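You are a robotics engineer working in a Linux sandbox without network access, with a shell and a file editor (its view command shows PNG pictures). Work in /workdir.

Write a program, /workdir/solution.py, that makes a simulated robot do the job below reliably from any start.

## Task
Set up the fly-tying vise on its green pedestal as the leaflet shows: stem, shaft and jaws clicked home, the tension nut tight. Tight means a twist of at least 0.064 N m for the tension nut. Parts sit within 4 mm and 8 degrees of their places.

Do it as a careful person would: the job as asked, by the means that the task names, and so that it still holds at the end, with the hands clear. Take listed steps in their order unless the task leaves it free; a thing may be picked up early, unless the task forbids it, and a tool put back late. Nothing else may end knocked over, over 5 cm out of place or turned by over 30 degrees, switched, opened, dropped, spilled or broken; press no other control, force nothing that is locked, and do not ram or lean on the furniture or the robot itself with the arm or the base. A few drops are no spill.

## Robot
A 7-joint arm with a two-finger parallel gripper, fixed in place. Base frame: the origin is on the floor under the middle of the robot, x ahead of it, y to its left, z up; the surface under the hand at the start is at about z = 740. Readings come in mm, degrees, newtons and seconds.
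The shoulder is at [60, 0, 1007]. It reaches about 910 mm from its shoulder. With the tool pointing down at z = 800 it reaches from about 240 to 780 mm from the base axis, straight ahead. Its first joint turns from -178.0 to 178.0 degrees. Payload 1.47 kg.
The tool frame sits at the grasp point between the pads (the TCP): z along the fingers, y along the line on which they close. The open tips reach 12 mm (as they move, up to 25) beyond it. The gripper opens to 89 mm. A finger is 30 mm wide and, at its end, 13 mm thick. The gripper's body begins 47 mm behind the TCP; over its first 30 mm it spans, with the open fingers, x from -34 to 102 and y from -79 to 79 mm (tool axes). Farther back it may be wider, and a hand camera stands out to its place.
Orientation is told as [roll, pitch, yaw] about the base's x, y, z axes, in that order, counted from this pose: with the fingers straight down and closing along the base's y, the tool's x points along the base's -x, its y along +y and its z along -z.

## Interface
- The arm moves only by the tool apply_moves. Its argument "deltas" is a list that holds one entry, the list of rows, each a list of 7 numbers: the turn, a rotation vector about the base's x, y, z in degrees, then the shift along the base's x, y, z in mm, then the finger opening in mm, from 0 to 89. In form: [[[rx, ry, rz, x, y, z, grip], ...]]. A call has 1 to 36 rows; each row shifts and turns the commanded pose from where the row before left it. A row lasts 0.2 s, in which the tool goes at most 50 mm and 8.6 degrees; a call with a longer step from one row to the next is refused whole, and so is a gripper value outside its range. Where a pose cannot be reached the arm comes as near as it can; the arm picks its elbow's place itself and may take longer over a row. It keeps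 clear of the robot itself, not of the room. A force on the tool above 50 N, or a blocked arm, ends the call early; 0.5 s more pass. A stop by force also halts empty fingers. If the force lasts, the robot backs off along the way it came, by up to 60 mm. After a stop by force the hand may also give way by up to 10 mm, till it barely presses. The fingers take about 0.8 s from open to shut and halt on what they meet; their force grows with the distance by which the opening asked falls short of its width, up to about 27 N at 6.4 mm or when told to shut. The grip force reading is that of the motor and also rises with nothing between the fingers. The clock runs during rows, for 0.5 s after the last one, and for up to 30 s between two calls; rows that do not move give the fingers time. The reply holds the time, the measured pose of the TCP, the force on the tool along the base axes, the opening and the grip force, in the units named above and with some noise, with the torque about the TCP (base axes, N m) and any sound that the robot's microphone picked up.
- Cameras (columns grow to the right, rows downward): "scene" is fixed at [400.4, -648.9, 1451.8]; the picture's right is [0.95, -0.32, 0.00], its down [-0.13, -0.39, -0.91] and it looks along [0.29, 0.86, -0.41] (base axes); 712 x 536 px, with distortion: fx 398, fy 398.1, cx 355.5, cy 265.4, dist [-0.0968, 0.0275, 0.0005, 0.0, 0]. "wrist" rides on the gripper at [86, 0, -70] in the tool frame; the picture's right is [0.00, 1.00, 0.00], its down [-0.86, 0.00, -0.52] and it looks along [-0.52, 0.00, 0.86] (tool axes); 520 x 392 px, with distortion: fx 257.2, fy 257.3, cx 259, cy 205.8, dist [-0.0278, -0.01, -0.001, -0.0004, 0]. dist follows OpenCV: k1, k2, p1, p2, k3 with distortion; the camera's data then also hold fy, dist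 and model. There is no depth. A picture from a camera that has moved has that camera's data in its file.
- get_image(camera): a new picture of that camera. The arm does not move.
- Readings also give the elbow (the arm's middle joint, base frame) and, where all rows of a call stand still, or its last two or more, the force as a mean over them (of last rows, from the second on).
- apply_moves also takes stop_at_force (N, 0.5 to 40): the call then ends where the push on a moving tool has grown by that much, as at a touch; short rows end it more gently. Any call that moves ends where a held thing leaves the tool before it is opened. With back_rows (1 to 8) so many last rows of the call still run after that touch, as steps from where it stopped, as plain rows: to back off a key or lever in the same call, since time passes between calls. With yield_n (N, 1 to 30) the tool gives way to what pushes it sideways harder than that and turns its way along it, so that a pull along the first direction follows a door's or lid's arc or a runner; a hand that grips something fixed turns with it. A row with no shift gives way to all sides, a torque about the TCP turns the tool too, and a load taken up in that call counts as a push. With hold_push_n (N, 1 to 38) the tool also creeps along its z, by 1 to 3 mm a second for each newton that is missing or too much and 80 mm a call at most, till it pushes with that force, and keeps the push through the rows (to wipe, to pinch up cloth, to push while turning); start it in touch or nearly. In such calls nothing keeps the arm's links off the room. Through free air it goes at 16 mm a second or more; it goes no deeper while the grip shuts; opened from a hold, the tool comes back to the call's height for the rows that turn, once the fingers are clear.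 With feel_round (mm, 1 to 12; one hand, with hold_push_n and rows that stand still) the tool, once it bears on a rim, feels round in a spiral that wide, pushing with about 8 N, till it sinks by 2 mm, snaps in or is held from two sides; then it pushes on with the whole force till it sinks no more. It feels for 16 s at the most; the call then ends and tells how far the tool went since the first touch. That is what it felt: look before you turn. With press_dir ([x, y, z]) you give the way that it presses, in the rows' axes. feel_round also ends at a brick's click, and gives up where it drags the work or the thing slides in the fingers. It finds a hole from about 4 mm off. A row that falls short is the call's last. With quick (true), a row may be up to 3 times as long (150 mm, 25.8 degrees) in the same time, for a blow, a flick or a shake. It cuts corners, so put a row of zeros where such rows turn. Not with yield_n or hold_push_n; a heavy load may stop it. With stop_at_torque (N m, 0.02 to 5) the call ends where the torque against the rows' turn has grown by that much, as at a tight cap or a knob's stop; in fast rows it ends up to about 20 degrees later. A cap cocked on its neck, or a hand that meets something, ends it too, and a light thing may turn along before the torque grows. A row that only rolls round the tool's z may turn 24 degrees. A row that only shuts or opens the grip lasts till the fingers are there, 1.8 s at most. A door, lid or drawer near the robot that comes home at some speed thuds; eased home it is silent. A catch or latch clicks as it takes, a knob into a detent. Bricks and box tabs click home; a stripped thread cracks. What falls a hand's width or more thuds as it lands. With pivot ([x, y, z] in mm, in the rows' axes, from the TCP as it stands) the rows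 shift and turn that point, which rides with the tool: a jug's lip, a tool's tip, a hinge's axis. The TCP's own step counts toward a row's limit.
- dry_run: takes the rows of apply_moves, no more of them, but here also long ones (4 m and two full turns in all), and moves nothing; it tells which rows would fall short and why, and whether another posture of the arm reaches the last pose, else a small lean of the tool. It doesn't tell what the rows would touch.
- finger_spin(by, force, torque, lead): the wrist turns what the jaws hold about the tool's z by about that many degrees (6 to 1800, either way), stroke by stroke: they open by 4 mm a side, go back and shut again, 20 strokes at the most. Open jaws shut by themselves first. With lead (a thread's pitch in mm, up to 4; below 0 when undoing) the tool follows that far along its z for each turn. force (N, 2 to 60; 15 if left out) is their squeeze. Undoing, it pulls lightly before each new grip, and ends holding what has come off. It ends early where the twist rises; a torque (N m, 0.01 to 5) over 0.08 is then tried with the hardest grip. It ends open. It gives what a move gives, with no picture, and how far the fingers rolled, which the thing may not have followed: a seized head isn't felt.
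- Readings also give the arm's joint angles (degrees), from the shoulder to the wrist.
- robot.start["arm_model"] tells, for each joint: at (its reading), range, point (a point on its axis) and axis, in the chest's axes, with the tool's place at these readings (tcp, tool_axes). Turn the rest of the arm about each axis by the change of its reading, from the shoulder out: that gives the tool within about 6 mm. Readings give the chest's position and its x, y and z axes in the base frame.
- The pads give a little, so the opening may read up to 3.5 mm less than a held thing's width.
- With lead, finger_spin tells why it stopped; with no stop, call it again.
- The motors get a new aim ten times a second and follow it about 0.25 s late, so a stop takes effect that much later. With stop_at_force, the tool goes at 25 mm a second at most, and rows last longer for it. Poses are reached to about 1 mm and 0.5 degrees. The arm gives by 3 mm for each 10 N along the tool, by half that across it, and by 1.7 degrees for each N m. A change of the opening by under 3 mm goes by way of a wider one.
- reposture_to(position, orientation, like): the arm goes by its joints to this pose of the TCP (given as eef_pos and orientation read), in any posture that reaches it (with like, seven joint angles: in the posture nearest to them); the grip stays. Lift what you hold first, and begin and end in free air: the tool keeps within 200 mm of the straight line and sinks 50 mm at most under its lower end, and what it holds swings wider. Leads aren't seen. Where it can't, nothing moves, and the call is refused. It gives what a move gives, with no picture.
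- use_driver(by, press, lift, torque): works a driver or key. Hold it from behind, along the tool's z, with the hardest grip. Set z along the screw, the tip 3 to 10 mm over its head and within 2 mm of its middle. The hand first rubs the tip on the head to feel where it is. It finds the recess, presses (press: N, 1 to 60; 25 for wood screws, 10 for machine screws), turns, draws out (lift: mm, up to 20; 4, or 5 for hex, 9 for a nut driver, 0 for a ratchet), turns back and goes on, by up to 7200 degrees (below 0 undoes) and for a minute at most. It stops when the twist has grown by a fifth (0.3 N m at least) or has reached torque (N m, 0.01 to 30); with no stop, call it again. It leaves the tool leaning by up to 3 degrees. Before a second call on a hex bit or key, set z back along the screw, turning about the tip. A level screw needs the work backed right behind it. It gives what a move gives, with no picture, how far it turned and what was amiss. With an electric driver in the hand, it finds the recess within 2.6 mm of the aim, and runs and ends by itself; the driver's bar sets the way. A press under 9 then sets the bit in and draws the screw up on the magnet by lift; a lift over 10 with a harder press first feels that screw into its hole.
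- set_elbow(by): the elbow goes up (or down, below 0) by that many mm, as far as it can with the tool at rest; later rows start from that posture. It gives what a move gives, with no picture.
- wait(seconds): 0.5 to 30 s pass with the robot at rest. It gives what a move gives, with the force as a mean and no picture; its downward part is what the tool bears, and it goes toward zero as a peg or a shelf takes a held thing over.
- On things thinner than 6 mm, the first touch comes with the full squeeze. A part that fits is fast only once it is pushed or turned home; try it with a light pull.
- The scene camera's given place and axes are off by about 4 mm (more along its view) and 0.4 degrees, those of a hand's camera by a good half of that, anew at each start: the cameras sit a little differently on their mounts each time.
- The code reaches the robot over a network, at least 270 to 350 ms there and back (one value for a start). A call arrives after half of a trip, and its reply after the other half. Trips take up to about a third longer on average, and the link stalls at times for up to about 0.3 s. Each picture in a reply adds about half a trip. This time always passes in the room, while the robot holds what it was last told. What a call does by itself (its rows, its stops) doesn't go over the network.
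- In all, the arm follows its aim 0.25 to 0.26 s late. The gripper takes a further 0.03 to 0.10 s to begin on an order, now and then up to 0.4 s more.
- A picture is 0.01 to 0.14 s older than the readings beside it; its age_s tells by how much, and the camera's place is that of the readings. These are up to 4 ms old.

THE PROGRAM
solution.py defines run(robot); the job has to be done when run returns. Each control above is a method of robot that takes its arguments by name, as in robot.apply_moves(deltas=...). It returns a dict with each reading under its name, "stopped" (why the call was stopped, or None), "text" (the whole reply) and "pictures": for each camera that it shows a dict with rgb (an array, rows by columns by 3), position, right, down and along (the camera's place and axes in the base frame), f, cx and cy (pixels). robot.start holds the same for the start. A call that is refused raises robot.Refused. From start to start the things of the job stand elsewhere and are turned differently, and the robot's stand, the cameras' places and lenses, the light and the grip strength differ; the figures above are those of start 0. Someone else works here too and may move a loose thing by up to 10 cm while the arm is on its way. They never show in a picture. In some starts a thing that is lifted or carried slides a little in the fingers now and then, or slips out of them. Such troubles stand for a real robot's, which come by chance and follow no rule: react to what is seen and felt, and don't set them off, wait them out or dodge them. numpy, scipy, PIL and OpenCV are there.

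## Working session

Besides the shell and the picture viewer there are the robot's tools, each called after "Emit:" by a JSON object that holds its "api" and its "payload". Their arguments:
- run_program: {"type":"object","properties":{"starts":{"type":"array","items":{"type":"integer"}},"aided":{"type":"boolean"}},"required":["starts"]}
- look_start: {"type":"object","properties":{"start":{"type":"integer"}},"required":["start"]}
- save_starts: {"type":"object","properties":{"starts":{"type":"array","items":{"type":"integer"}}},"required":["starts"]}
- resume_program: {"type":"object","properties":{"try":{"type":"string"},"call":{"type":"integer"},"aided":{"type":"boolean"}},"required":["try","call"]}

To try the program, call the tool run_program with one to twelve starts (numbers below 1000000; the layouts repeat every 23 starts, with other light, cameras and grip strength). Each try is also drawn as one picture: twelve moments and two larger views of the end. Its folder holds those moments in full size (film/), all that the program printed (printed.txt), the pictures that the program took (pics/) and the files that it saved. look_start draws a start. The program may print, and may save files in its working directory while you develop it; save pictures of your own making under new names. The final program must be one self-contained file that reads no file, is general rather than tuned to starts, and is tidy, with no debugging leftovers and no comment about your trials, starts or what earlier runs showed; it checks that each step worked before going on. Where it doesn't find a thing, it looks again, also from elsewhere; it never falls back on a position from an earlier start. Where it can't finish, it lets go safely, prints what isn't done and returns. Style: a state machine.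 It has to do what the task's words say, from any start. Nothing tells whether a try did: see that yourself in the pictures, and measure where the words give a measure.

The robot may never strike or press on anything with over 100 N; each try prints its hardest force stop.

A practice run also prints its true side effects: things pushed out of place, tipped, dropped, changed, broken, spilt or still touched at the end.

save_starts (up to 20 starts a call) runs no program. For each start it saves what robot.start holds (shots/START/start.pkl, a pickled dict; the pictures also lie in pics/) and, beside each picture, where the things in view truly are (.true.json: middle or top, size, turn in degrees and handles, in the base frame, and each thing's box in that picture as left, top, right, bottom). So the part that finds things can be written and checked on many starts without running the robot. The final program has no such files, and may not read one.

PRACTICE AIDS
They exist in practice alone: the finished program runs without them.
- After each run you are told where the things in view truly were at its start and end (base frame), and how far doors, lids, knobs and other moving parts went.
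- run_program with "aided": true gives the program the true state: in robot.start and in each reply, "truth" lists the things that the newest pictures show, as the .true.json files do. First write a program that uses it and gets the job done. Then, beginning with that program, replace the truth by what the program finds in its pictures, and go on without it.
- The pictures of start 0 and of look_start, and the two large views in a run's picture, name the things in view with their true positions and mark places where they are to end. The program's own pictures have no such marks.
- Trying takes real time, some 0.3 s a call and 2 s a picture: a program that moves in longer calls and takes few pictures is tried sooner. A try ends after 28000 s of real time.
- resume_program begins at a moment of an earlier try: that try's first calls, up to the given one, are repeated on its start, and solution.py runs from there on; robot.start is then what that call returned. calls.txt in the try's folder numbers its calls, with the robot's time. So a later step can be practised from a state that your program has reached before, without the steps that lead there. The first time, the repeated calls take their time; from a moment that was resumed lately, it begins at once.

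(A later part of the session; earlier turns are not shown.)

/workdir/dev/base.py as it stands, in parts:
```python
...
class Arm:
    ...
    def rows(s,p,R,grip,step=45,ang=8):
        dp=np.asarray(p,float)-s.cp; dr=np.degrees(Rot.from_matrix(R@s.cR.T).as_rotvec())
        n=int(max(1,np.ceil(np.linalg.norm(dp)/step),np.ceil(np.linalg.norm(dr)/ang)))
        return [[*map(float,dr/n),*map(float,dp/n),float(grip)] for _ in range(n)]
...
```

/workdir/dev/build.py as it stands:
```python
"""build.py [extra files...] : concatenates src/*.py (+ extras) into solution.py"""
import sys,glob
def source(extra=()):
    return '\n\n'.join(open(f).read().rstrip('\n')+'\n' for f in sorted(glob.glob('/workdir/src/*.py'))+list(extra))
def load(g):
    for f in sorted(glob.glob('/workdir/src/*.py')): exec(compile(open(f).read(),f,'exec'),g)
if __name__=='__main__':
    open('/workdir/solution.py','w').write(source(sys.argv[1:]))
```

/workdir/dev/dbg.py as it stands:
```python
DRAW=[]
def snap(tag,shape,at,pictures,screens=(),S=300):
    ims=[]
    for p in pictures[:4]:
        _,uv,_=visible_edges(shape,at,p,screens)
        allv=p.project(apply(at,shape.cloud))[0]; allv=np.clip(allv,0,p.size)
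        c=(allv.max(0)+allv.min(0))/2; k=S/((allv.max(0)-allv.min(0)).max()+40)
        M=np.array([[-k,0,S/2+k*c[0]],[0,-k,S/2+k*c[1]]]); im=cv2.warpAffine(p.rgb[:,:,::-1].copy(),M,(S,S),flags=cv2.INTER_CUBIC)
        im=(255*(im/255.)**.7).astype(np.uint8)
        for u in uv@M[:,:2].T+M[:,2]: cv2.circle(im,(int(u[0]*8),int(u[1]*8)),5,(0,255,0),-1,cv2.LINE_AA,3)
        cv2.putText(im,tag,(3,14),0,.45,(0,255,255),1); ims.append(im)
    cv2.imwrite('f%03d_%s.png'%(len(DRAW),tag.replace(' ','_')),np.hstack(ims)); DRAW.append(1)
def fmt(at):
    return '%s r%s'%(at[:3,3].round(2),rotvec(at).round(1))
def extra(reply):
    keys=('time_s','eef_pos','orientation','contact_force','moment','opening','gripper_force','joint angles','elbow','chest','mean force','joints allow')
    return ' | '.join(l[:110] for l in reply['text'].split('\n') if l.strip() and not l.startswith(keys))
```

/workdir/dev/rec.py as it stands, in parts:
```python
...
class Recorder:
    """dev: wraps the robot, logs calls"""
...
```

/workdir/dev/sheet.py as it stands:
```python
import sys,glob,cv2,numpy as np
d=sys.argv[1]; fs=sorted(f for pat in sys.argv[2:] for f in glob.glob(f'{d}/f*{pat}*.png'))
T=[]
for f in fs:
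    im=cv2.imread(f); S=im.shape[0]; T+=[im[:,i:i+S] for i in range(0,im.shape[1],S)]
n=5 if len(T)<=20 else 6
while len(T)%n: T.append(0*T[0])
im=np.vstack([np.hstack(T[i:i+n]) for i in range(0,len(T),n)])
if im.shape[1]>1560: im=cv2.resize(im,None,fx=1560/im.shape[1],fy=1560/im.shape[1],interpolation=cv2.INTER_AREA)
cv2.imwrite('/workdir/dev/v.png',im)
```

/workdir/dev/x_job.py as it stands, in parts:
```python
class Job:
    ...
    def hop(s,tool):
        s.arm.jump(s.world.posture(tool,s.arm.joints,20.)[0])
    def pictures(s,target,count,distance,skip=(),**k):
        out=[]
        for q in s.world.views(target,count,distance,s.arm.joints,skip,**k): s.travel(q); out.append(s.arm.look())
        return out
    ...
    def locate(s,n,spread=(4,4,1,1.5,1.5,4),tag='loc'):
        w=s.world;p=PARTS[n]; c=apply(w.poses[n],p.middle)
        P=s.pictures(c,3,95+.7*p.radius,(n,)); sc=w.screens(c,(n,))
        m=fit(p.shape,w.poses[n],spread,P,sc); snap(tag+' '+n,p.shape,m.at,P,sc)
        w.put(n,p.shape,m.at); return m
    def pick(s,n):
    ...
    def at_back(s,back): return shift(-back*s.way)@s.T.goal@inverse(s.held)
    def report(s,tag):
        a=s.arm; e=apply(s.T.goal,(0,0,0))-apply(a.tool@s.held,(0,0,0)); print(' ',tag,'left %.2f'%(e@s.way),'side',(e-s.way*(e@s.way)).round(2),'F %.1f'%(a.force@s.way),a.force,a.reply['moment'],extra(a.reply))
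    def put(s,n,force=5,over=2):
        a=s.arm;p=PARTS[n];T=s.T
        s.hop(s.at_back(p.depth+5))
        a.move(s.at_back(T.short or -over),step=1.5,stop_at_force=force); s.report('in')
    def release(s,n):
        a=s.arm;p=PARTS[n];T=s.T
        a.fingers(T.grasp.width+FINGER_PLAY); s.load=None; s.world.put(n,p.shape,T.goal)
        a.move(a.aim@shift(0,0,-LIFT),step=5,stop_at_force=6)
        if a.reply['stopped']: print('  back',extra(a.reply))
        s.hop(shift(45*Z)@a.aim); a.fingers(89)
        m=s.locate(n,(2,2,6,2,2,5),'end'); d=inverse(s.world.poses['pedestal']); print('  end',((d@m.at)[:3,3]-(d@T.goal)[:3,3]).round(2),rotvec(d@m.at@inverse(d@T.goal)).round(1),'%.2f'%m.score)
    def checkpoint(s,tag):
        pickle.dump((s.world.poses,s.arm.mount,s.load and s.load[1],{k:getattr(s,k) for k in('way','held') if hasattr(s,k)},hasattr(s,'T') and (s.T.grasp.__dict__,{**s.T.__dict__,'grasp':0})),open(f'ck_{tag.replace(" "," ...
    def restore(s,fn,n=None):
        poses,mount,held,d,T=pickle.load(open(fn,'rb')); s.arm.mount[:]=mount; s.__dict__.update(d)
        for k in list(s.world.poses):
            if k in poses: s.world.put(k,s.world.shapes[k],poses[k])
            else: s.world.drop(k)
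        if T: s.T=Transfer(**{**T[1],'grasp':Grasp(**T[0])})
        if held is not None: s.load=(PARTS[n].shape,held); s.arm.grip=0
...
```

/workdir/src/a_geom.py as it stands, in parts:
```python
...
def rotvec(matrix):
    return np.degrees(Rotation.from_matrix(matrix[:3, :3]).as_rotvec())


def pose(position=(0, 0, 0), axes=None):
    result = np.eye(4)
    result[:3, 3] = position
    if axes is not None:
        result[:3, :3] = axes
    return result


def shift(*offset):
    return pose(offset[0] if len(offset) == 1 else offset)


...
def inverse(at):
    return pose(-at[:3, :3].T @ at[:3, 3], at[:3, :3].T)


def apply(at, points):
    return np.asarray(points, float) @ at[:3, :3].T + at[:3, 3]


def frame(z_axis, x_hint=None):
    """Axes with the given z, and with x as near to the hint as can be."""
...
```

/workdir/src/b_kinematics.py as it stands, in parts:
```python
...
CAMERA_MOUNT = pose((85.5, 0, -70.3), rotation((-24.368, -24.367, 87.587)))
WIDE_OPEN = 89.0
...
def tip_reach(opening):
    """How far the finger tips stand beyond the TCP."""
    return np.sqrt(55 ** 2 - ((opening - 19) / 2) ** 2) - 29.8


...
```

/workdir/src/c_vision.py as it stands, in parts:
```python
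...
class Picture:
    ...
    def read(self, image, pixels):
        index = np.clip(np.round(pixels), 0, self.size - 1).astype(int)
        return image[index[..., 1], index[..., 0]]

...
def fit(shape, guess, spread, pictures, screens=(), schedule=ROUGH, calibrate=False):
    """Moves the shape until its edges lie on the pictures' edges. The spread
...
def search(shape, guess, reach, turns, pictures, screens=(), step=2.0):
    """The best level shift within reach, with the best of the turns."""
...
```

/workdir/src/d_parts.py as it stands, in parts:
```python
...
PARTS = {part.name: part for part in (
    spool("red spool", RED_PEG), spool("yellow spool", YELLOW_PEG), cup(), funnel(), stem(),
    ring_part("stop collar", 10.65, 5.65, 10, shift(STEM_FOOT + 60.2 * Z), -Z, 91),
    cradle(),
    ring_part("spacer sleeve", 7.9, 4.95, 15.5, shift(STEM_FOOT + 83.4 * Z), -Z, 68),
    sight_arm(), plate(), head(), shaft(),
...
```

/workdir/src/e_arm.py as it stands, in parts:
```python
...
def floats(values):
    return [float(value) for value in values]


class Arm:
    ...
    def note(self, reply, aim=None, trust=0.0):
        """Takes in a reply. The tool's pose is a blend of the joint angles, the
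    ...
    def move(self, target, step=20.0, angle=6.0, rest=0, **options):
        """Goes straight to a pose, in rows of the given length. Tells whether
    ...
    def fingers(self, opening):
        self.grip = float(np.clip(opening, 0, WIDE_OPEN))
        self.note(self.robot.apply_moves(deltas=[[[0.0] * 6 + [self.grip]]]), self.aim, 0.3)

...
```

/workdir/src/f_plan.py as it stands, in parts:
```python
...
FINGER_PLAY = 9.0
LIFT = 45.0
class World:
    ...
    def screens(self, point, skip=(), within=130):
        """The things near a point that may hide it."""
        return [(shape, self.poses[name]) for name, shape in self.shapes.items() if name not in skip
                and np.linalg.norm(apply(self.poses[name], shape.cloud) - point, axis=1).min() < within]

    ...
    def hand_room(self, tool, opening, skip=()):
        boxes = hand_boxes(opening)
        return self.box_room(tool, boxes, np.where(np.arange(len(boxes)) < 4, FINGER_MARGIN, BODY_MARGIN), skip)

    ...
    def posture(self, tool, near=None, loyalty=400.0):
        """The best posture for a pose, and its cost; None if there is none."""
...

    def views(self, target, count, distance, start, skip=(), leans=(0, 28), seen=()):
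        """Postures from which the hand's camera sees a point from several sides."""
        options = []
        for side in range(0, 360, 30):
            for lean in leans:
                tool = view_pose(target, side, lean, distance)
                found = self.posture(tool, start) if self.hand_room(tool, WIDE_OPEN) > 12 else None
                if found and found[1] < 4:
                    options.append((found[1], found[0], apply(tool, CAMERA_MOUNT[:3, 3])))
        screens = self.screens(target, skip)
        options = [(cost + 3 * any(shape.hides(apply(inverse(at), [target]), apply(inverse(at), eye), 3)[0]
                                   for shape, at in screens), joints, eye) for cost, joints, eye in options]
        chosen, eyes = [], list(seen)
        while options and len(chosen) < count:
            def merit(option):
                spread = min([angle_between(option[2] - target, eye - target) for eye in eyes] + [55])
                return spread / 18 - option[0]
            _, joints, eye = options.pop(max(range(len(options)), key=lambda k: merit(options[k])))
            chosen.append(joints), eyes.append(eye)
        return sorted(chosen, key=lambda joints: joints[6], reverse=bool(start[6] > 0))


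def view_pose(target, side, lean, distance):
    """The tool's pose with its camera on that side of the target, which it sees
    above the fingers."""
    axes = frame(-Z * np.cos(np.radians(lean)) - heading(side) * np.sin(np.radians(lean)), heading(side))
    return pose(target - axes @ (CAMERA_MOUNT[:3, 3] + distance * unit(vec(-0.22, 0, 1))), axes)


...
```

```bash
cd /workdir && python - <<'E'
import re
s=open('src/f_plan.py').read()
old=s[s.index("    def views(self"):s.index("        screens = self.screens(target, skip)")]
new='''    def views(self, target, count, distance, start, skip=(), leans=(0, 28), seen=()):
        """Postures from which the hand's camera sees a point from several sides."""
        options = []
        for side, lean in product(range(0, 360, 30), leans):
            for farther in (0, 20, 45, 75):
                tool = view_pose(target, side, lean, distance + farther)
                if self.hand_room(tool, WIDE_OPEN) > 12:
                    found = self.posture(tool, start)
                    if found and found[1] < 4:
                        options.append((found[1] + farther / 50, found[0], apply(tool, CAMERA_MOUNT[:3, 3])))
                    break
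'''
s=s.replace(old,new)
open('src/f_plan.py','w').write(s)
s=open('dev/x_job.py').read()
s=s.replace("P=s.pictures(c,3,95+.7*p.radius,(n,));","P=s.pictures(c,3,95+.7*p.radius,(n,),leans=(0,28) if tag=='loc' else (15,35,55));")
open('dev/x_job.py','w').write(s)
E
cat > dev/x_run.py <<'E'
BASE=250
def run(robot):
    np.set_printoptions(suppress=True,linewidth=200)
    R=Recorder(robot); J=Job(R); J.restore('/workdir/runs/020_start1/ck_stop_collar_held.pkl','stop collar'); a=J.arm; w=J.world
    n='stop collar'; J.put(n,4,2); J.release(n); J.checkpoint(n)
    for n in list(PARTS)[6:11]:
        J.pick(n); J.checkpoint(n+'_held'); J.put(n,4,2); J.release(n); J.checkpoint(n)
E
python dev/build.py dev/rec.py dev/dbg.py dev/x_w1.py dev/x_job.py dev/x_run.py; tail -5 runs/020_start1/calls.txt; cat runs/020_start1/printed.txt | tail -20
```

```text
252 459.8 s apply_moves
253 461.1 s apply_moves
254 463.9 s apply_moves
255 465.1 s reposture_to
256 466.8 s apply_moves
Traceback (most recent call last):
  File "solution.py", line 1216, in run
    J.pick(n); J.checkpoint(n+'_held'); J.put(n,4,2); J.release(n); J.checkpoint(n)
                                                      ~~~~~~~~~^^^
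  File "solution.py", line 1184, in release
    m=s.locate(n,(2,2,6,2,2,5),'end'); d=inverse(s.world.poses['pedestal']); print('  end',((d@m.at)[:3,3]-(d@T.goal)[:3,3]).round(2),rotvec(d@m.at@inverse(d@T.goal)).round(1),'%.2f'%m.score)
  File "solution.py", line 1154, in locate
    m=fit(p.shape,w.poses[n],spread,P,sc); snap(tag+' '+n,p.shape,m.at,P,sc)
                                           ~~~~^^^^^^^^^^^^^^^^^^^^^^^^^^^^^
  File "solution.py", line 1105, in snap
    cv2.imwrite('f%03d_%s.png'%(len(DRAW),tag.replace(' ','_')),np.hstack(ims)); DRAW.append(1)
                                                                ~~~~~~~~~^^^^^
ValueError: need at least one array to concatenate
```

Emit:
{"api": "resume_program", "payload": {"try": "020_start1", "call": 250, "aided": true}}

```text
start 1: the program ran to its end; ended at 766 s after 179 calls; force stops 0; side effects: none; picture: runs/021_start1/film.png
truly, at the start (base frame, mm): vise pedestal middle [545.0, 237.0, 759.0], turned -135.0 degrees; thread spool middle [175.0, 629.0, 754.0], turned -150.0 degrees; thread spool middle [109.0, 578.0, 754.0], turned -67.0 degrees; stacker cup middle [696.0, 139.0, 764.0], turned 168.0 degrees; stacker funnel middle [463.0, 118.0, 758.0], turned 6.0 degrees; stop collar middle [60.0, 395.0, 745.0], turned -35.0 degrees; bobbin cradle middle [341.0, 209.0, 784.0], turned -32.0 degrees; spacer sleeve middle [382.0, 302.0, 748.0], turned 158.0 degrees; sight plate arm middle [401.0, 468.0, 756.0], turned -174.0 degrees; sight plate middle [303.0, 535.0, 779.0], turned -46.0 degrees; vise head middle [647.0, 148.0, 769.0], turned -134.0 degrees; friction washer middle [687.0, -1.0, 750.0], turned 45.0 degrees; crank handle middle [632.0, -114.0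, 752.0], turned 85.0 degrees; vise stem middle [243.0, 582.0, 824.0], turned -46.0 degrees; rotary shaft middle [740.0, 58.0, 770.0], turned -134.0 degrees; tension nut middle [597.0, 22.0, 761.0], turned -44.0 degrees
truly, at the end (base frame, mm): vise pedestal middle [589.0, 252.0, 762.0], turned -59.0 degrees; thread spool middle [548.0, 254.0, 773.0], turned -146.0 degrees; thread spool middle [569.0, 220.0, 774.0], turned -66.0 degrees; stacker cup middle [511.0, 323.0, 749.0], turned -150.0 degrees; stacker funnel middle [506.0, 332.0, 750.0], turned 32.0 degrees; stop collar middle [629.0, 221.0, 826.0], turned -52.0 degrees; bobbin cradle middle [488.0, 420.0, 752.0], turned -127.0 degrees; spacer sleeve middle [390.0, 762.0, 748.0], turned 84.0 degrees; sight plate arm middle [584.0, 225.0, 759.0], turned -174.0 degrees; sight plate middle [670.0, 318.0, 741.0], turned -134.0 degrees; vise head middle [527.0, 149.0, 751.0], turned -103.0 degrees; friction washer middle [688.0, -5.0, 750.0], turned 45.0 degrees; crank handle middle [632.0, -120.0, 752.0], turned 87.0 degrees; vise stem middle [629.0, 221.0, 837.0], turned -58.0 degrees; rotary shaft middle [742.0, 50.0, 770.0], turned -135.0 degrees; tension nut middle [598.0, 18.0, 761.0], turned -44.0 degrees
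24 side [ 0.67  0.03 -0.  ] F 0.0 [-1.2  0.   0. ] [-0.03, -0.03, 0.0] 
  end [ 0.27 -0.14  0.43] [ 0.7 -0.3  0. ] 0.63
CK stop collar call 269
== bobbin cradle call 27 [400.67 172.1  739.94] r[ -0.2  -3.1 -31.6] 0.56
 pick True lean 3 off [-0.16  1.64 -0.97] open 18.7 w 19.6 27.6 [-0.21 -0.06  0.07] 
 lift 18.7 [-0.2  0.1 -0.2] 
 hand [-0.93 -0.05 -0.5 ] [0.  0.9 0.2] 0.73 142 open 18.7
CK bobbin cradle_held call 287
  in left 64.81 side [ 0.98 -0.46 -0.  ] F 0.8 [ 0.2  0.4 -0.8] [-0.04, 0.01, 0.01] stopped in row 13: the force on the tool changed by as much as was asked; the commanded pose now lies on the r
  end [ 0.13 -1.34 -0.31] [-3.1  0.1  1.8] 0.27
CK bobbin cradle call 301
== spacer sleeve call 58 [382.42 302.11 740.79] r[-0.2 -0.1 -0. ] 0.74
 pick True lean 0 off [-0.19  0.19  0.54] open 16.2 w 15.8 27.9 [-0.09 -0.07  0.2 ] 
 lift 16.2 [-0.1 -0.4  0.1] 
 hand [-0.08  0.01  0.99] [-0.1 -0.3 -0. ] 0.60 71 open 16.2
CK spacer sleeve_held call 317
  in left 52.17 side [-0.66 -0.05  0.  ] F -0.4 [-0.2  0.   0.4] [-0.02, 0.02, 0.0] stopped in row 13: the force on the tool changed by as much as was asked; the commanded pose now lies on the r
  end [-1.83  3.51 -2.09] [-0.  0.  0.] 0.21
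CK spacer sleeve call 333
== sight arm call 90 [344.79 481.54 749.33] r[  -8.    -3.  -173.1] 0.63
 pick True lean 6 off [-0.39 -0.13  0.05] open 18.3 w 19.7 28.2 [ 0.02 -0.11  0.08] 
 lift 18.3 [-0.1  0.6 -0.4] 
 hand [-0.84  0.03  1.27] [-0.3  0.7  0.6] 0.69 209 open 18.3
CK sight arm_held call 350
  in left -0.34 side [ 0.39 -0.84 -0.  ] F 0.9 [ 0.4 -0.6 -0.9] [-0.05, 0.01, 0.03] 
  end [-1.16  0.55 -1.31] [-1.5  0.  -1. ] 0.14
CK sight arm call 363
== sight plate call 120 [302.69 534.24 747.14] r[ -0.6   0.3 -45.2] 0.59
 pick True lean 1 off [ 0.39  0.55 -0.03] open 2.3 w 2.4 24.0 [ 0.09 -0.3   0.2 ] 
 lift 2.3 [1.  0.1 0.5] 
 hand [ 0.28 -0.13  0.79] [-0.   0.5  0.3] 0.77 135 open 2.3
CK sight plate_held call 380
  in left -1.63 side [-0.41 -0.06  0.  ] F 0.2 [-0.3 -0.6 -0.2] [0.0, 0.0, -0.01] 
  end [-1.62 -0.67  0.98] [ 2.1 -3.7  0.8] 0.19
CK sight plate call 394
== head call 155 [647.75 143.65 777.29] r[  0.2   0.9 -46.6] 0.45
 pick True lean 1 off [ 0.09 -0.62  0.11] open 25.2 w 21.7 27.8 [-0.15  0.03  0.27] 
 lift 25.2 [-0.4  0.5 -0.8] 
 hand [ 3.99 -0.01  1.15] [0.2 0.8 0.2] 0.75 216 open 25.2
CK head_held call 415
  in left -1.42 side [-0.4   0.04  0.  ] F -0.0 [-0.5 -1.   0. ] [0.0, 0.01, 0.0] 
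  end [ 1.01 -0.12  2.29] [-0.3 -2.9  1.2] 0.12
CK head call 429
```

View /workdir/runs/021_start1/film.png

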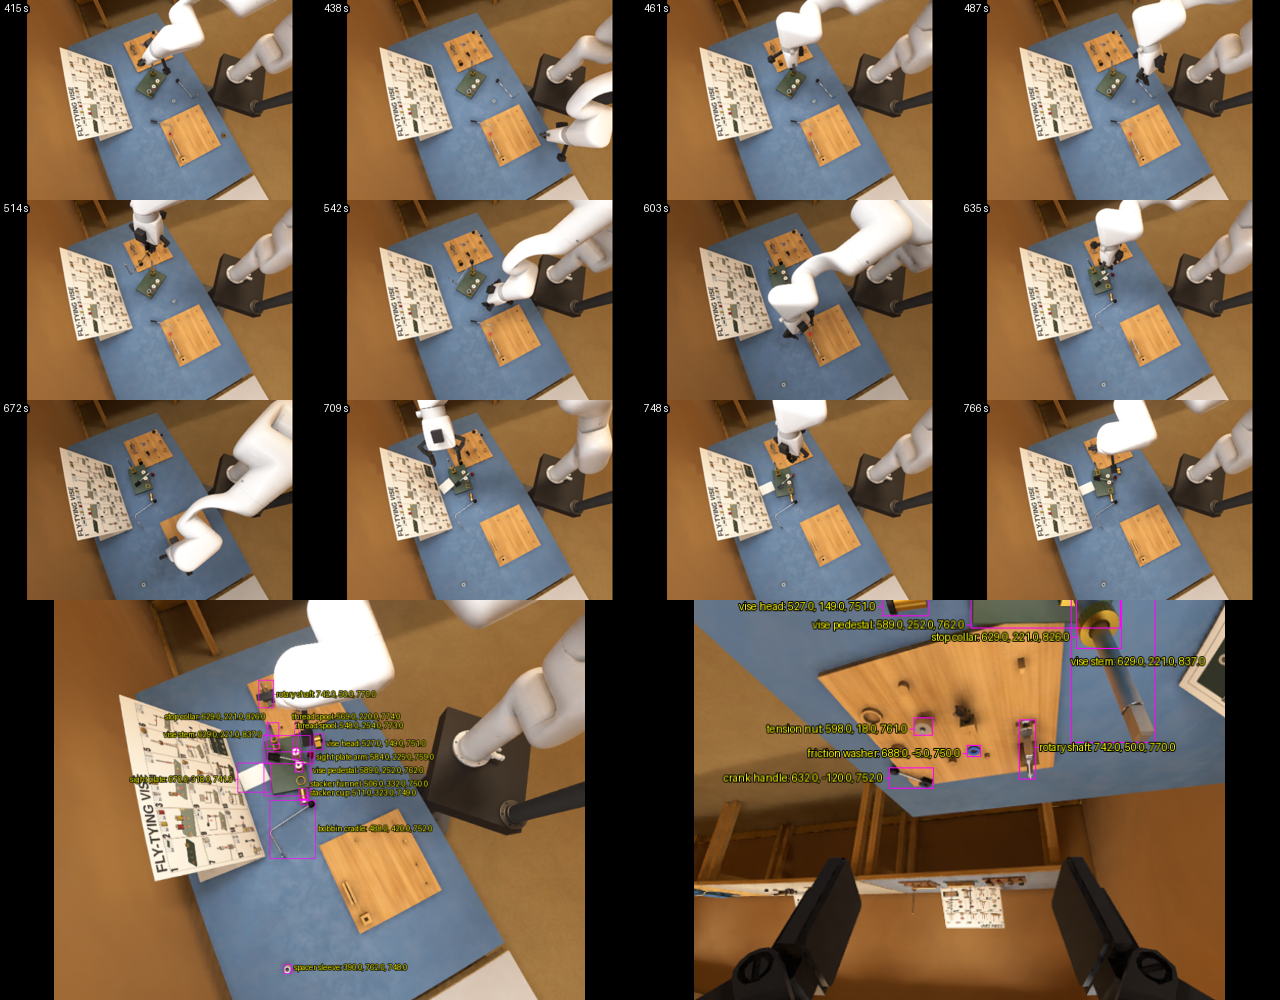

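```bash
cd /workdir && ls runs/021_start1 && python dev/sheet.py runs/021_start1 'f00[0-9]*' && grep -n "" runs/021_start1/log.txt | sed -n '28,50p' | cut -c1-260
```

```text
calls.txt
ck_bobbin_cradle.pkl
ck_bobbin_cradle_held.pkl
ck_head.pkl
ck_head_held.pkl
ck_sight_arm.pkl
ck_sight_arm_held.pkl
ck_sight_plate.pkl
ck_sight_plate_held.pkl
ck_spacer_sleeve.pkl
ck_spacer_sleeve_held.pkl
ck_stop_collar.pkl
f000_end_stop_collar.png
f001_loc_bobbin_cradle.png
f002_hand_bobbin_cradle.png
f003_end_bobbin_cradle.png
f004_loc_spacer_sleeve.png
f005_hand_spacer_sleeve.png
f006_end_spacer_sleeve.png
f007_loc_sight_arm.png
f008_hand_sight_arm.png
f009_end_sight_arm.png
f010_loc_sight_plate.png
f011_hand_sight_plate.png
f012_end_sight_plate.png
f013_loc_head.png
f014_hand_head.png
f015_end_head.png
film
film.png
log.txt
pics
printed.txt
solution.pyTraceback (most recent call last):
  File "/workdir/dev/sheet.py", line 8, in <module>
    im=np.vstack([np.hstack(T[i:i+n]) for i in range(0,len(T),n)])
    return _nx.concatenate(arrs, 0, dtype=dtype, casting=casting)
           ~~~~~~~~~~~~~~~^^^^^^^^^^^^^^^^^^^^^^^^^^^^^^^^^^^^^^^
ValueError: need at least one array to concatenate
```

```bash
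cd /workdir && cat dev/sheet.py; python dev/sheet.py runs/021_start1 f000 f001 f002 f003 f005 f006; sed -n '33,62p' runs/021_start1/log.txt | cut -c1-330
```

```text
import sys,glob,cv2,numpy as np
d=sys.argv[1]; fs=sorted(f for pat in sys.argv[2:] for f in glob.glob(f'{d}/f*{pat}*.png'))
T=[]
for f in fs:
    im=cv2.imread(f); S=im.shape[0]; T+=[im[:,i:i+S] for i in range(0,im.shape[1],S)]
n=5 if len(T)<=20 else 6
while len(T)%n: T.append(0*T[0])
im=np.vstack([np.hstack(T[i:i+n]) for i in range(0,len(T),n)])
if im.shape[1]>1560: im=cv2.resize(im,None,fx=1560/im.shape[1],fy=1560/im.shape[1],interpolation=cv2.INTER_AREA)
cv2.imwrite('/workdir/dev/v.png',im)
290 apply {'sum': [0.0, 0.0, 0.0, 0.0, 0.0, 0.0], 'n': 1, 'grip': 28.6} t 521.6 [550.0, 187.4, 920.5] [-0.1, 0.1, 77.9] F [-0.3, -0.2, -0.3] [-0.03, 0.0, -0.03] op 28.6 
291 apply {'stop_at_force': 6, 'sum': [0.0, 0.0, 0.0, -0.0, 0.2, 45.0], 'n': 9, 'grip': 28.6} t 524.3 [550.6, 188.3, 965.7] [-0.1, 0.1, 77.9] F [0.4, 0.6, -0.4] [-0.02, -0.01, 0.0] op 28.6 
292 repos {'p': [549.9, 188.4, 1010.2]} t 525.5 [549.4, 187.3, 1009.8] [-0.2, 0.1, 77.9] F [-0.8, 1.0, 0.5] [0.0, 0.02, 0.01] op 28.6 
293 apply {'sum': [0.0, 0.0, 0.0, 0.0, 0.0, 0.0], 'n': 1, 'grip': 89.0} t 527.1 [549.5, 187.3, 1009.7] [-0.1, 0.1, 77.9] F [0.7, -0.8, -0.9] [0.01, -0.01, 0.03] op 88.8 
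294 repos {'p': [565.0, 281.2, 967.5]} t 528.6 [565.0, 282.1, 967.6] [0.3, -14.7, 89.9] F [-0.1, -0.2, 0.2] [-0.01, -0.01, 0.01] op 88.8 
296 repos {'p': [559.6, 267.4, 961.2]} t 531.3 [559.1, 267.7, 961.9] [-4.1, -3.9, 151.3] F [-0.3, 1.5, 0.5] [0.0, 0.0, 0.02] op 88.8 
297 repos {'p': [559.8, 247.9, 960.8]} t 533.4 [558.8, 247.3, 960.7] [3.3, -3.9, -148.8] F [0.5, -0.6, 0.1] [0.01, 0.03, 0.01] op 88.8 
298 repos {'p': [565.0, 225.2, 967.5]} t 535.5 [564.9, 225.2, 968.1] [-0.1, -15.0, -90.1] F [0.3, -0.3, 0.4] [0.02, 0.01, 0.01] op 88.8 
300 repos {'p': [531.0, 272.9, 963.4]} t 538.1 [530.1, 272.5, 963.4] [0.2, -55.0, -30.3] F [0.4, 0.1, 0.2] [-0.02, 0.01, 0.04] op 88.8 
302 repos {'p': [423.9, 302.0, 854.1]} t 540.7 [423.1, 301.4, 853.7] [0.1, -28.2, -0.1] F [1.7, -0.4, 0.6] [0.0, 0.01, 0.0] op 88.8 
303 repos {'p': [423.9, 302.0, 804.1]} t 542.0 [424.4, 301.8, 804.4] [-0.1, -28.1, 0.2] F [0.0, -0.9, -0.9] [-0.03, 0.0, -0.03] op 88.8 
305 repos {'p': [382.0, 260.1, 804.1]} t 544.8 [380.1, 262.4, 804.9] [0.0, -27.9, -89.8] F [0.8, 0.1, 0.7] [0.0, 0.02, 0.0] op 88.8 
307 repos {'p': [340.1, 302.0, 804.1]} t 547.4 [339.7, 301.8, 804.9] [0.1, -27.9, 179.9] F [-0.3, -0.4, 0.1] [-0.05, -0.03, -0.01] op 88.8 
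309 repos {'p': [364.9, 294.6, 801.7]} t 550.5 [365.8, 294.1, 801.5] [11.0, -8.0, 133.3] F [0.0, -0.2, -0.4] [-0.03, -0.03, 0.0] op 88.8 
310 repos {'p': [382.4, 302.4, 812.2]} t 552.7 [381.6, 301.8, 813.1] [-0.1, 0.3, 90.0] F [0.0, 0.4, -0.1] [0.0, 0.0, 0.03] op 88.8 
311 apply {'sum': [0.0, 0.0, 0.0, 0.0, 0.0, 0.0], 'n': 1, 'grip': 24.8} t 554.4 [381.3, 301.6, 813.1] [-0.1, 0.3, 90.1] F [0.2, -0.8, -0.5] [0.02, 0.0, -0.01] op 24.9 
312 apply {'stop_at_force': 4, 'sum': [0.0, -0.0, -0.0, 0.0, -0.2, -45.0], 'n': 15, 'grip': 24.8} t 558.2 [383.6, 302.0, 766.5] [0.0, 0.3, 90.1] F [-0.5, -0.6, -0.6] [0.02, -0.02, 0.0] op 24.9 
313 apply {'sum': [0.0, 0.0, 0.0, 0.0, 0.0, 0.0], 'n': 1, 'grip': 0.0} t 559.5 [383.6, 302.0, 766.8] [-0.1, 0.3, 90.1] F [0.4, -0.5, 0.3] [-0.01, 0.0, 0.01] op 16.2 
314 apply {'stop_at_force': 10, 'sum': [0.0, 0.0, 0.0, 0.0, 0.0, 45.0], 'n': 16, 'grip': 0.0} t 563.5 [382.5, 302.5, 811.8] [-0.1, 0.3, 90.1] F [-0.1, -0.4, 0.1] [0.0, 0.01, 0.0] op 16.2 
315 repos {'p': [550.9, 187.6, 1013.8]} t 565.6 [549.7, 187.3, 1014.2] [-0.1, 0.3, 62.8] F [0.1, 0.7, 0.4] [0.01, 0.01, 0.03] op 16.2 
316 repos {'p': [550.9, 187.6, 963.8]} t 566.8 [551.3, 187.4, 963.2] [0.0, 0.4, 62.8] F [-0.6, -0.6, 0.5] [0.02, -0.03, 0.01] op 16.2 
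318 repos {'p': [551.0, 187.7, 938.2]} t 568.4 [551.0, 186.7, 938.8] [-0.1, 0.4, 62.8] F [0.5, -0.1, -0.1] [0.01, 0.01, 0.01] op 16.2 
319 apply {'stop_at_force': 4, 'sum': [0.0, -0.0, -0.0, -0.0, 0.0, -69.0], 'n': 36, 'grip': 0.0} t 572.0 [551.8, 187.8, 916.2] [0.0, 0.4, 62.8] F [-0.2, 0.0, 0.4] [-0.02, 0.02, 0.0] op 16.2 stopped in row 13: the force on the tool changed by as much as was asked; the commanded pose now lies on the r
320 apply {'sum': [0.0, 0.0, 0.0, 0.0, 0.0, 0.0], 'n': 1, 'grip': 24.8} t 573.2 [552.4, 188.3, 917.3] [0.0, 0.4, 62.8] F [-0.3, 0.4, 0.1] [-0.02, -0.01, 0.01] op 25.1 
321 apply {'stop_at_force': 6, 'sum': [0.0, 0.0, 0.0, 0.0, 0.2, 45.0], 'n': 9, 'grip': 24.8} t 576.0 [551.4, 188.0, 962.4] [0.0, 0.4, 62.8] F [0.3, 0.7, 0.2] [0.02, 0.0, -0.01] op 25.1 
322 repos {'p': [551.7, 188.1, 1007.4]} t 577.2 [550.6, 188.4, 1008.5] [-0.1, 0.4, 62.8] F [1.0, 0.5, 1.1] [0.0, 0.06, 0.02] op 25.1 
323 apply {'sum': [0.0, 0.0, 0.0, 0.0, 0.0, 0.0], 'n': 1, 'grip': 89.0} t 578.9 [550.7, 188.3, 1008.1] [0.0, 0.4, 62.8] F [0.5, 0.9, -1.1] [0.0, -0.03, 0.02] op 88.8 
324 repos {'p': [577.7, 233.9, 892.6]} t 580.6 [577.7, 235.6, 893.0] [0.2, -15.0, 60.0] F [-0.7, 0.0, -0.2] [-0.02, -0.04, 0.0] op 88.8 
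326 repos {'p': [577.4, 234.3, 942.9]} t 582.5 [576.8, 234.7, 942.8] [0.1, -15.0, 60.0] F [0.5, 0.1, 0.0] [0.02, 0.03, -0.01] op 88.8 
327 repos {'p': [570.4, 222.8, 931.9]} t 584.4 [570.7, 222.6, 933.3] [17.5, -22.3, 96.9] F [-0.4, 0.0, -0.5] [0.0, 0.0, 0.0] op 88.8 Traceback (most recent call last):
  File "/workdir/dev/sheet.py", line 8, in <module>
    im=np.vstack([np.hstack(T[i:i+n]) for i in range(0,len(T),n)])
    return _nx.concatenate(arrs, 0, dtype=dtype, casting=casting)
           ~~~~~~~~~~~~~~~^^^^^^^^^^^^^^^^^^^^^^^^^^^^^^^^^^^^^^^
ValueError: need at least one array to concatenate
```

```bash
cd /workdir && python dev/sheet.py runs/021_start1 000_ 001_ 002_ 003_ 005_ 006_; sed -n '62,80p' runs/021_start1/log.txt | cut -c1-230; grep "^289" runs/021_start1/log.txt | cut -c1-400; grep -c . runs/021_start1/log.txt
```

```text
327 repos {'p': [570.4, 222.8, 931.9]} t 584.4 [570.7, 222.6, 933.3] [17.5, -22.3, 96.9] F [-0.4, 0.0, -0.5] [0.0, 0.0, 0.0] op 88.8 
328 repos {'p': [540.7, 193.4, 966.3]} t 586.3 [540.5, 193.3, 967.3] [-0.2, -54.9, 150.0] F [-0.9, 0.1, -0.1] [0.02, 0.02, 0.04] op 88.8 
329 repos {'p': [540.7, 193.4, 916.3]} t 587.8 [540.5, 193.5, 915.1] [0.0, -55.0, 149.9] F [0.4, 0.2, -0.2] [0.01, 0.04, -0.02] op 88.8 
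331 repos {'p': [533.6, 157.5, 958.1]} t 590.7 [533.8, 158.2, 957.9] [0.3, -35.0, -120.1] F [0.4, -0.3, -0.8] [0.02, 0.0, 0.01] op 88.8 
332 repos {'p': [533.6, 157.5, 908.1]} t 591.9 [533.9, 157.1, 908.4] [0.3, -35.0, -120.2] F [-0.6, -0.7, -0.6] [0.01, 0.02, -0.03] op 88.8 
334 repos {'p': [533.9, 157.8, 1098.3]} t 594.3 [533.3, 159.0, 1098.8] [0.2, -35.0, -120.1] F [-0.6, 0.6, -0.5] [0.03, -0.03, 0.0] op 88.8 
335 repos {'p': [413.3, 461.7, 842.7]} t 596.7 [412.6, 461.8, 844.2] [0.1, -28.2, -30.0] F [-0.6, 0.7, -0.1] [0.01, -0.01, 0.01] op 88.8 heard: thud, thud
337 repos {'p': [393.3, 456.3, 842.7]} t 599.6 [392.7, 456.9, 843.5] [-0.2, -27.9, -119.8] F [-0.1, -0.1, 0.0] [-0.03, -0.01, -0.01] op 88.8 
339 repos {'p': [387.9, 476.4, 842.7]} t 602.5 [387.8, 476.4, 842.3] [-0.1, -28.1, 150.0] F [0.6, 0.0, -0.2] [-0.01, 0.0, 0.01] op 88.8 
341 repos {'p': [367.8, 476.0, 827.5]} t 605.2 [367.9, 476.5, 828.6] [11.1, -11.7, 121.7] F [-0.5, 0.4, -0.8] [-0.03, -0.01, 0.01] op 88.8 
342 repos {'p': [351.4, 484.5, 822.2]} t 607.0 [351.5, 485.6, 822.4] [5.4, 1.8, 96.8] F [0.4, -0.7, -0.2] [-0.01, -0.01, 0.0] op 88.8 
343 apply {'sum': [0.0, 0.0, 0.0, 0.0, 0.0, 0.0], 'n': 1, 'grip': 28.7} t 608.7 [351.3, 485.8, 822.3] [5.4, 1.8, 96.9] F [0.4, 0.2, 0.3] [-0.01, 0.0, -0.01] op 28.2 
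344 apply {'stop_at_force': 4, 'sum': [-0.0, 0.0, -0.0, -4.0, -1.8, -44.8], 'n': 16, 'grip': 28.7} t 612.7 [347.3, 483.1, 777.4] [5.4, 1.8, 96.9] F [1.6, -0.2, -0.1] [0.02, 0.03, -0.02] op 28.2 
345 apply {'sum': [0.0, 0.0, 0.0, 0.0, 0.0, 0.0], 'n': 1, 'grip': 0.0} t 614.1 [347.4, 483.3, 777.8] [5.4, 1.8, 96.9] F [0.7, -0.1, -0.1] [0.01, -0.02, -0.02] op 18.3 
346 apply {'stop_at_force': 10, 'sum': [0.0, 0.0, 0.0, 0.0, 0.0, 45.0], 'n': 16, 'grip': 0.0} t 618.2 [346.6, 484.9, 823.5] [5.4, 1.7, 96.9] F [-0.1, 0.6, -0.4] [0.04, 0.04, 0.01] op 18.3 
347 repos {'p': [487.4, 362.1, 951.0]} t 620.4 [487.7, 360.9, 951.4] [2.4, -2.5, 132.8] F [0.6, 0.4, -0.7] [-0.01, 0.04, 0.02] op 18.3 
348 repos {'p': [550.9, 187.6, 1075.1]} t 622.5 [550.7, 188.0, 1075.3] [-0.1, 0.0, 167.7] F [0.8, -0.2, -0.1] [-0.01, 0.07, 0.0] op 18.3 
349 repos {'p': [550.9, 187.6, 965.1]} t 623.9 [550.7, 186.9, 966.0] [0.0, 0.0, 167.8] F [0.1, 0.4, 0.1] [-0.03, 0.02, -0.03] op 18.3 
351 repos {'p': [550.5, 187.6, 940.0]} t 625.6 [549.9, 188.3, 939.7] [-0.1, 0.0, 167.8] F [0.1, 0.7, -1.0] [-0.04, -0.03, -0.03] op 18.3 
289 apply {'stop_at_force': 4, 'sum': [-0.0, 0.0, -0.0, -0.0, 0.0, -70.0], 'n': 36, 'grip': 0.0} t 520.4 [549.5, 188.4, 920.2] [-0.1, 0.1, 77.9] F [0.2, 0.4, -0.8] [-0.04, 0.01, 0.01] op 18.7 stopped in row 13: the force on the tool changed by as much as was asked; the commanded pose now lies on the r
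141
```

View /workdir/dev/v.png

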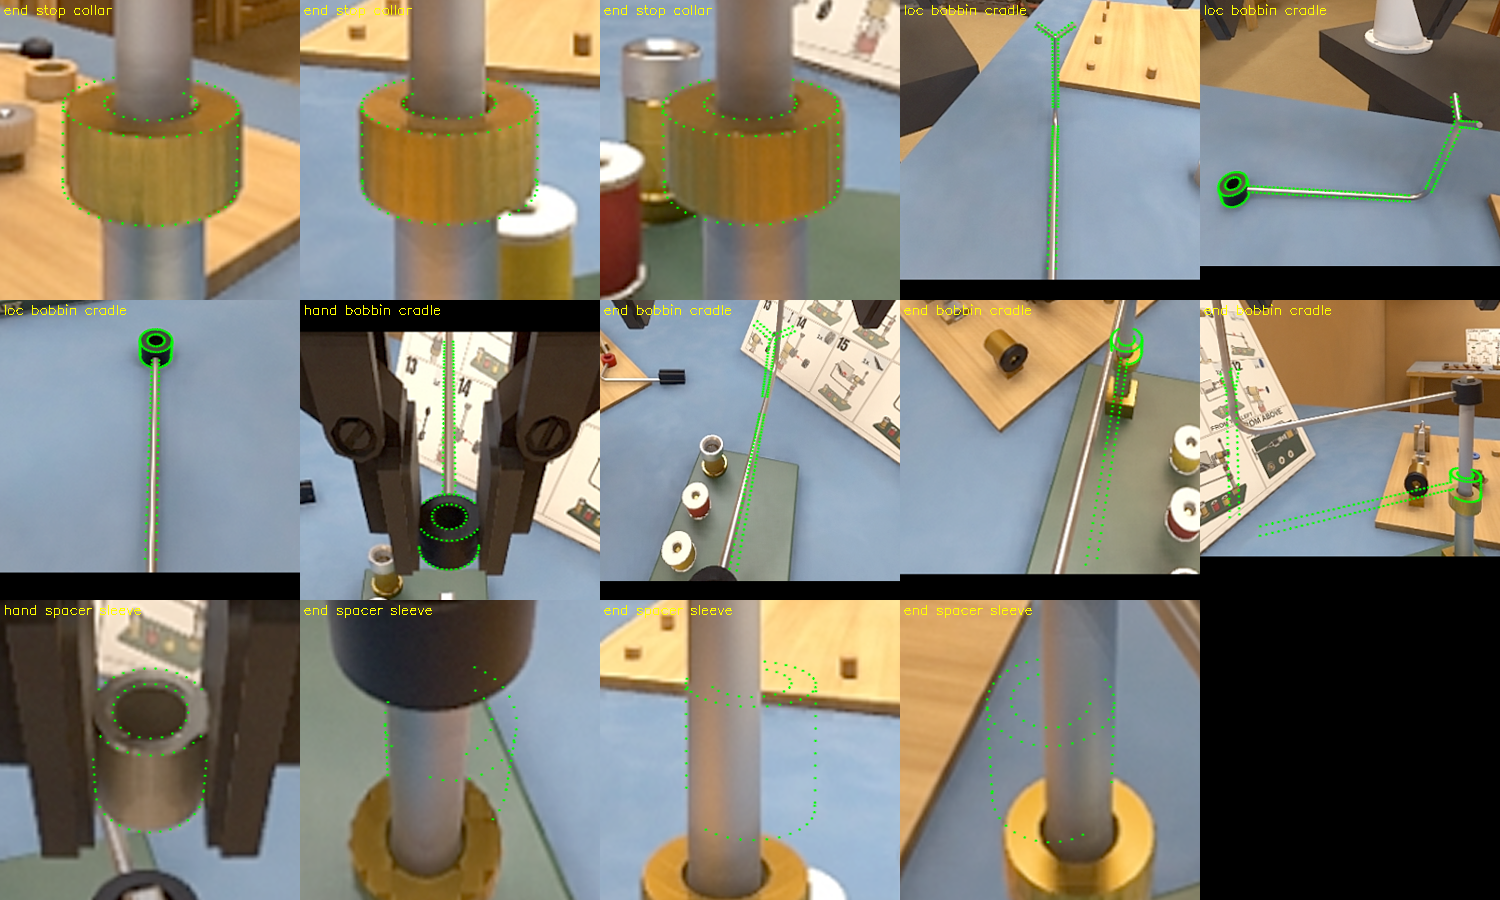

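```bash
cd /workdir
cat > dev/x_run.py <<'E'
BASE=287
def still(a,n,**k):
    r=a.robot.apply_moves(deltas=[[[0.]*6+[a.grip]]*n],**k); a.note(r); return r
def run(robot):
    np.set_printoptions(suppress=True,linewidth=200)
    R=Recorder(robot); J=Job(R); n='bobbin cradle'; J.restore('/workdir/runs/021_start1/ck_bobbin_cradle_held.pkl',n); a=J.arm; w=J.world; p=PARTS[n]
    for off,kw in (((0,0),dict(hold_push_n=3)),((0,0),dict(hold_push_n=4,feel_round=2)),((1.2,0),dict(hold_push_n=4,feel_round=2)),((-1,1),dict(hold_push_n=4,feel_round=3)),((0,-3),dict(hold_push_n=4,feel_round=4))):
        print('--',off,kw)
        J.hop(shift(*off,0)@J.at_back(p.depth+4)); J.report('hover')
        for k in range(3):
            t=a.reply['time_s']; r=still(a,8,press_dir=floats(J.way),**kw); J.report('in %.1fs'%(r['time_s']-t))
            if k==0 and 'feel_round' in kw: print(r['text'].split('\n')[-3:],r['stopped'])
            if (J.T.goal[2,3]-(a.tool@J.held)[2,3])>-55: break
        a.move(shift(0,0,(J.at_back(p.depth+10)-a.aim)[2,3])@a.aim,step=3,stop_at_force=8,yield_n=1); J.report('out')
E
sed -i 's/l\[:110\]/l[:260]/' dev/dbg.py
python dev/build.py dev/rec.py dev/dbg.py dev/x_w1.py dev/x_job.py dev/x_run.py
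```

```text
(no output)
```

Emit:
{"api": "resume_program", "payload": {"try": "021_start1", "call": 287, "aided": true}}

```text
start 1: the program ran to its end; ended at 601 s after 18 calls; force stops 0; side effects: vise cradle is still touched; picture: runs/022_start1/film.png
truly, at the start (base frame, mm): vise pedestal middle [545.0, 237.0, 759.0], turned -135.0 degrees; thread spool middle [175.0, 629.0, 754.0], turned -150.0 degrees; thread spool middle [109.0, 578.0, 754.0], turned -67.0 degrees; stacker cup middle [696.0, 139.0, 764.0], turned 168.0 degrees; stacker funnel middle [463.0, 118.0, 758.0], turned 6.0 degrees; stop collar middle [60.0, 395.0, 745.0], turned -35.0 degrees; bobbin cradle middle [341.0, 209.0, 784.0], turned -32.0 degrees; spacer sleeve middle [382.0, 302.0, 748.0], turned 158.0 degrees; sight plate arm middle [401.0, 468.0, 756.0], turned -174.0 degrees; sight plate middle [303.0, 535.0, 779.0], turned -46.0 degrees; vise head middle [647.0, 148.0, 769.0], turned -134.0 degrees; friction washer middle [687.0, -1.0, 750.0], turned 45.0 degrees; crank handle middle [632.0, -114.0, 752.0], turned 85.0 degrees; vise stem middle [243.0, 582.0, 824.0], turned -46.0 degrees; rotary shaft middle [740.0, 58.0, 770.0], turned -134.0 degrees; tension nut middle [597.0, 22.0, 761.0], turned -44.0 degrees
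truly, at the end (base frame, mm): vise pedestal middle [543.0, 240.0, 759.0], turned -102.0 degrees; thread spool middle [515.0, 268.0, 770.0], turned -161.0 degrees; thread spool middle [507.0, 230.0, 770.0], turned -93.0 degrees; stacker cup middle [525.0, 308.0, 772.0], turned -131.0 degrees; stacker funnel middle [526.0, 308.0, 782.0], turned 52.0 degrees; stop collar middle [550.0, 187.0, 821.0], turned -107.0 degrees; bobbin cradle middle [565.0, 253.0, 965.0], turned -102.0 degrees; spacer sleeve middle [382.0, 302.0, 748.0], turned 158.0 degrees; sight plate arm middle [401.0, 468.0, 756.0], turned -174.0 degrees; sight plate middle [303.0, 535.0, 779.0], turned -46.0 degrees; vise head middle [647.0, 148.0, 769.0], turned -134.0 degrees; vise stem middle [550.0, 187.0, 832.0], turned -101.0 degrees; rotary shaft middle [740.0, 58.0, 770.0], turned -134.0 degrees; vise jaw middle [623.0, 68.0, 768.0], turned -134.0 degrees; head parts board middle [650.0, 27.0, 764.0], turned -44.0 degrees; leaflet middle [758.0, 429.0, 873.0], turned -48.0 degrees
 77.37 side [-0.15  0.25  0.  ] F -0.2 [-0.47 -0.32  0.21] [0.0, 0.04, -0.02] 
  in 2.5s left 67.04 side [0.23 0.66 0.  ] F -0.0 [-0.88 -0.65  0.04] [0.01, 0.04, -0.01] 
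  in 2.4s left 56.85 side [-0.52  0.81  0.  ] F 0.0 [-1.22 -0.78 -0.02] [-0.01, 0.0, -0.01] 
  out left 91.53 side [-1.03 -0.91 -0.  ] F 0.8 [-0.3  0.4 -0.8] [0.0, -0.01, -0.02] 
-- (0, 0) {'hold_push_n': 4, 'feel_round': 2}
  hover left 84.93 side [0.13 0.09 0.  ] F 0.0 [-0.1  0.   0. ] [-0.04, -0.02, -0.02] 
  in 9.6s left 13.41 side [0.28 1.18 0.  ] F -0.3 [-0.17 -0.34  0.27] [-0.04, -0.04, -0.04] the tool went since the first touch: [-0.7, -0.5, -66.1]
['the tool went since the first touch: [-0.7, -0.5, -66.1]', 'chest position: [-0.0, 0.1, 1007.6]', 'chest axes: [[1.0, 0.0, 0.0], [0.0, 1.0, 0.0], [0.0, 0.0, 1.0]]'] None
  out left 90.56 side [1.26 0.79 0.  ] F 0.2 [-0.4  0.1 -0.2] [-0.03, 0.04, 0.02] 
-- (1.2, 0) {'hold_push_n': 4, 'feel_round': 2}
  hover left 85.18 side [-1.23  0.27  0.  ] F 1.0 [ 0.3  0.  -1. ] [0.01, 0.02, -0.01] 
  in 10.6s left 12.41 side [0.55 1.07 0.  ] F -0.5 [-0.51 -0.29  0.47] [-0.04, 0.03, -0.02] the tool went since the first touch: [-1.5, -0.3, -67.5]
['the tool went since the first touch: [-1.5, -0.3, -67.5]', 'chest position: [-0.0, 0.1, 1007.6]', 'chest axes: [[1.0, 0.0, 0.0], [0.0, 1.0, 0.0], [0.0, 0.0, 1.0]]'] None
  out left 90.72 side [0.32 1.44 0.  ] F 0.3 [ 0.5  0.1 -0.3] [-0.03, 0.0, -0.01] 
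-- (-1, 1) {'hold_push_n': 4, 'feel_round': 3}
  hover left 85.18 side [ 0.95 -1.16 -0.  ] F 0.6 [ 0.6  1.5 -0.6] [-0.05, 0.01, 0.0] 
  in 10.5s left 15.08 side [0.37 0.27 0.  ] F -0.5 [-0.29 -0.49  0.48] [-0.06, 0.01, -0.03] the tool went since the first touch: [-0.4, -1.1, -64.8]
['the tool went since the first touch: [-0.4, -1.1, -64.8]', 'chest position: [-0.0, 0.1, 1007.6]', 'chest axes: [[1.0, 0.0, 0.0], [0.0, 1.0, 0.0], [0.0, 0.0, 1.0]]'] None
  out left 89.79 side [ 0.83 -0.3  -0.  ] F 0.5 [ 0.1 -0.3 -0.5] [-0.03, 0.0, -0.01] 
-- (0, -3) {'hold_push_n': 4, 'feel_round': 4}
  hover left 84.98 side [-0.14  3.29  0.  ] F 0.4 [ 0.5  0.  -0.4] [0.02, -0.02, -0.01] 
  in 9.6s left 12.56 side [0.82 1.09 0.  ] F -0.1 [-0.15  0.48  0.08] [-0.01, 0.0, 0.0] the tool went since the first touch: [-1.0, 1.2, -67.5]
['the tool went since the first touch: [-1.0, 1.2, -67.5]', 'chest position: [-0.0, 0.1, 1007.6]', 'chest axes: [[1.0, 0.0, 0.0], [0.0, 1.0, 0.0], [0.0, 0.0, 1.0]]'] None
  out left 91.51 side [0.28 1.22 0.  ] F 0.1 [ 0.1 -0.3 -0.1] [-0.04, 0.0, 0.02]
```

```bash
cd /workdir
cat >> dev/x_job.py <<'E'

def still(a,n,**k):
    r=a.robot.apply_moves(deltas=[[[0.]*6+[a.grip]]*n],**k); a.note(r); return r
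def left(s): return (s.T.goal[:3,3]-(s.arm.tool@s.held)[:3,3])@s.way
def put(s,n,force=4,wide=3,tries=3):
    a=s.arm;p=PARTS[n];T=s.T
    s.hop(s.at_back(p.depth+4)); s.report('hover')
    for k in range(tries):
        t=a.reply['time_s']; r=still(a,8,press_dir=floats(s.way),hold_push_n=force,feel_round=wide); s.report('in %.1fs'%(r['time_s']-t))
        if left(s)<T.short+1.5: break
    assert left(s)<T.short+6
Job.put=put
def locate(s,n,spread=(4,4,1,1.5,1.5,4),tag='loc'):
    w=s.world;p=PARTS[n]; c=apply(w.poses[n],p.middle)
    P=s.pictures(c,3,95+.7*p.radius,(n,),leans=(0,28) if tag=='loc' else (15,35,55)); sc=w.screens(c,(n,))
    g=search(p.shape,w.poses[n],20,[0],P,sc) if tag=='loc' else w.poses[n]
    m=fit(p.shape,g,spread,P,sc); snap(tag+' '+n,p.shape,m.at,P,sc); pickle.dump(([{k:v for k,v in q.__dict__.items() if k in('focal','centre','size','rgb','carrier','mount','opening')} for q in P],dict(w.poses),m.at),open(f'p_{tag}_{n.replace(" ","_")}.pkl','wb'))
    w.put(n,p.shape,m.at); return m
Job.locate=locate
def release(s,n,tuck=False):
    a=s.arm;p=PARTS[n];T=s.T
    a.fingers(T.grasp.width+FINGER_PLAY); s.load=None; s.world.put(n,p.shape,T.goal)
    if tuck:
        a.move(shift(18*Z)@a.aim,step=3,stop_at_force=6); a.fingers(12.5)
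        tool=T.goal@pose((0,0,13.2+tip_reach(12.5)),frame(-Z,(inverse(T.goal)@a.aim)[:3,0]))
        a.move(shift(20*Z)@tool,step=3,stop_at_force=4)
        a.move(shift(-3*Z)@tool,step=1.5,stop_at_force=5); print('  tuck',(a.tool-tool)[:3,3].round(2),a.force,extra(a.reply))
        a.fingers(22)
    a.move(a.aim@shift(0,0,-LIFT),step=5,stop_at_force=6)
    if a.reply['stopped']: print('  back',extra(a.reply))
    s.hop(shift(45*Z)@a.aim); a.fingers(89)
    m=s.locate(n,(2,2,3,2,2,5),'end'); d=inverse(s.world.poses['pedestal']); g=d@T.goal; print('  end',((d@m.at)[:3,3]-g[:3,3]).round(2),rotvec(d@m.at@inverse(g)).round(1),'%.2f'%m.score)
    for t in s.robot.last:
        if t['name'].split()[-1] in (n.split()[-1],n.split()[0],'jaw' if n=='jaws' else ''): print('  true',t['name'],apply(d,t['centre']).round(1),'model',apply(p.goal,p.middle).round(1),t.get('size'))
    assert m.score>.3
Job.release=release
E
cat > dev/x_run.py <<'E'
BASE=287
def run(robot):
    np.set_printoptions(suppress=True,linewidth=200)
    R=Recorder(robot); J=Job(R); n='bobbin cradle'; J.restore('/workdir/runs/021_start1/ck_bobbin_cradle_held.pkl',n); a=J.arm; w=J.world; p=PARTS[n]
    for k in ('head board','head','shaft','jaws','tension nut','washer','crank'): print(k,fmt(w.poses[k]))
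    J.put(n); J.release(n,True); J.checkpoint(n)
    for n in list(PARTS)[7:11]:
        J.pick(n); J.checkpoint(n+'_held'); J.put(n); J.release(n); J.checkpoint(n)
E
python dev/build.py dev/rec.py dev/dbg.py dev/x_w1.py dev/x_job.py dev/x_run.py
```

```text
(no output)
```

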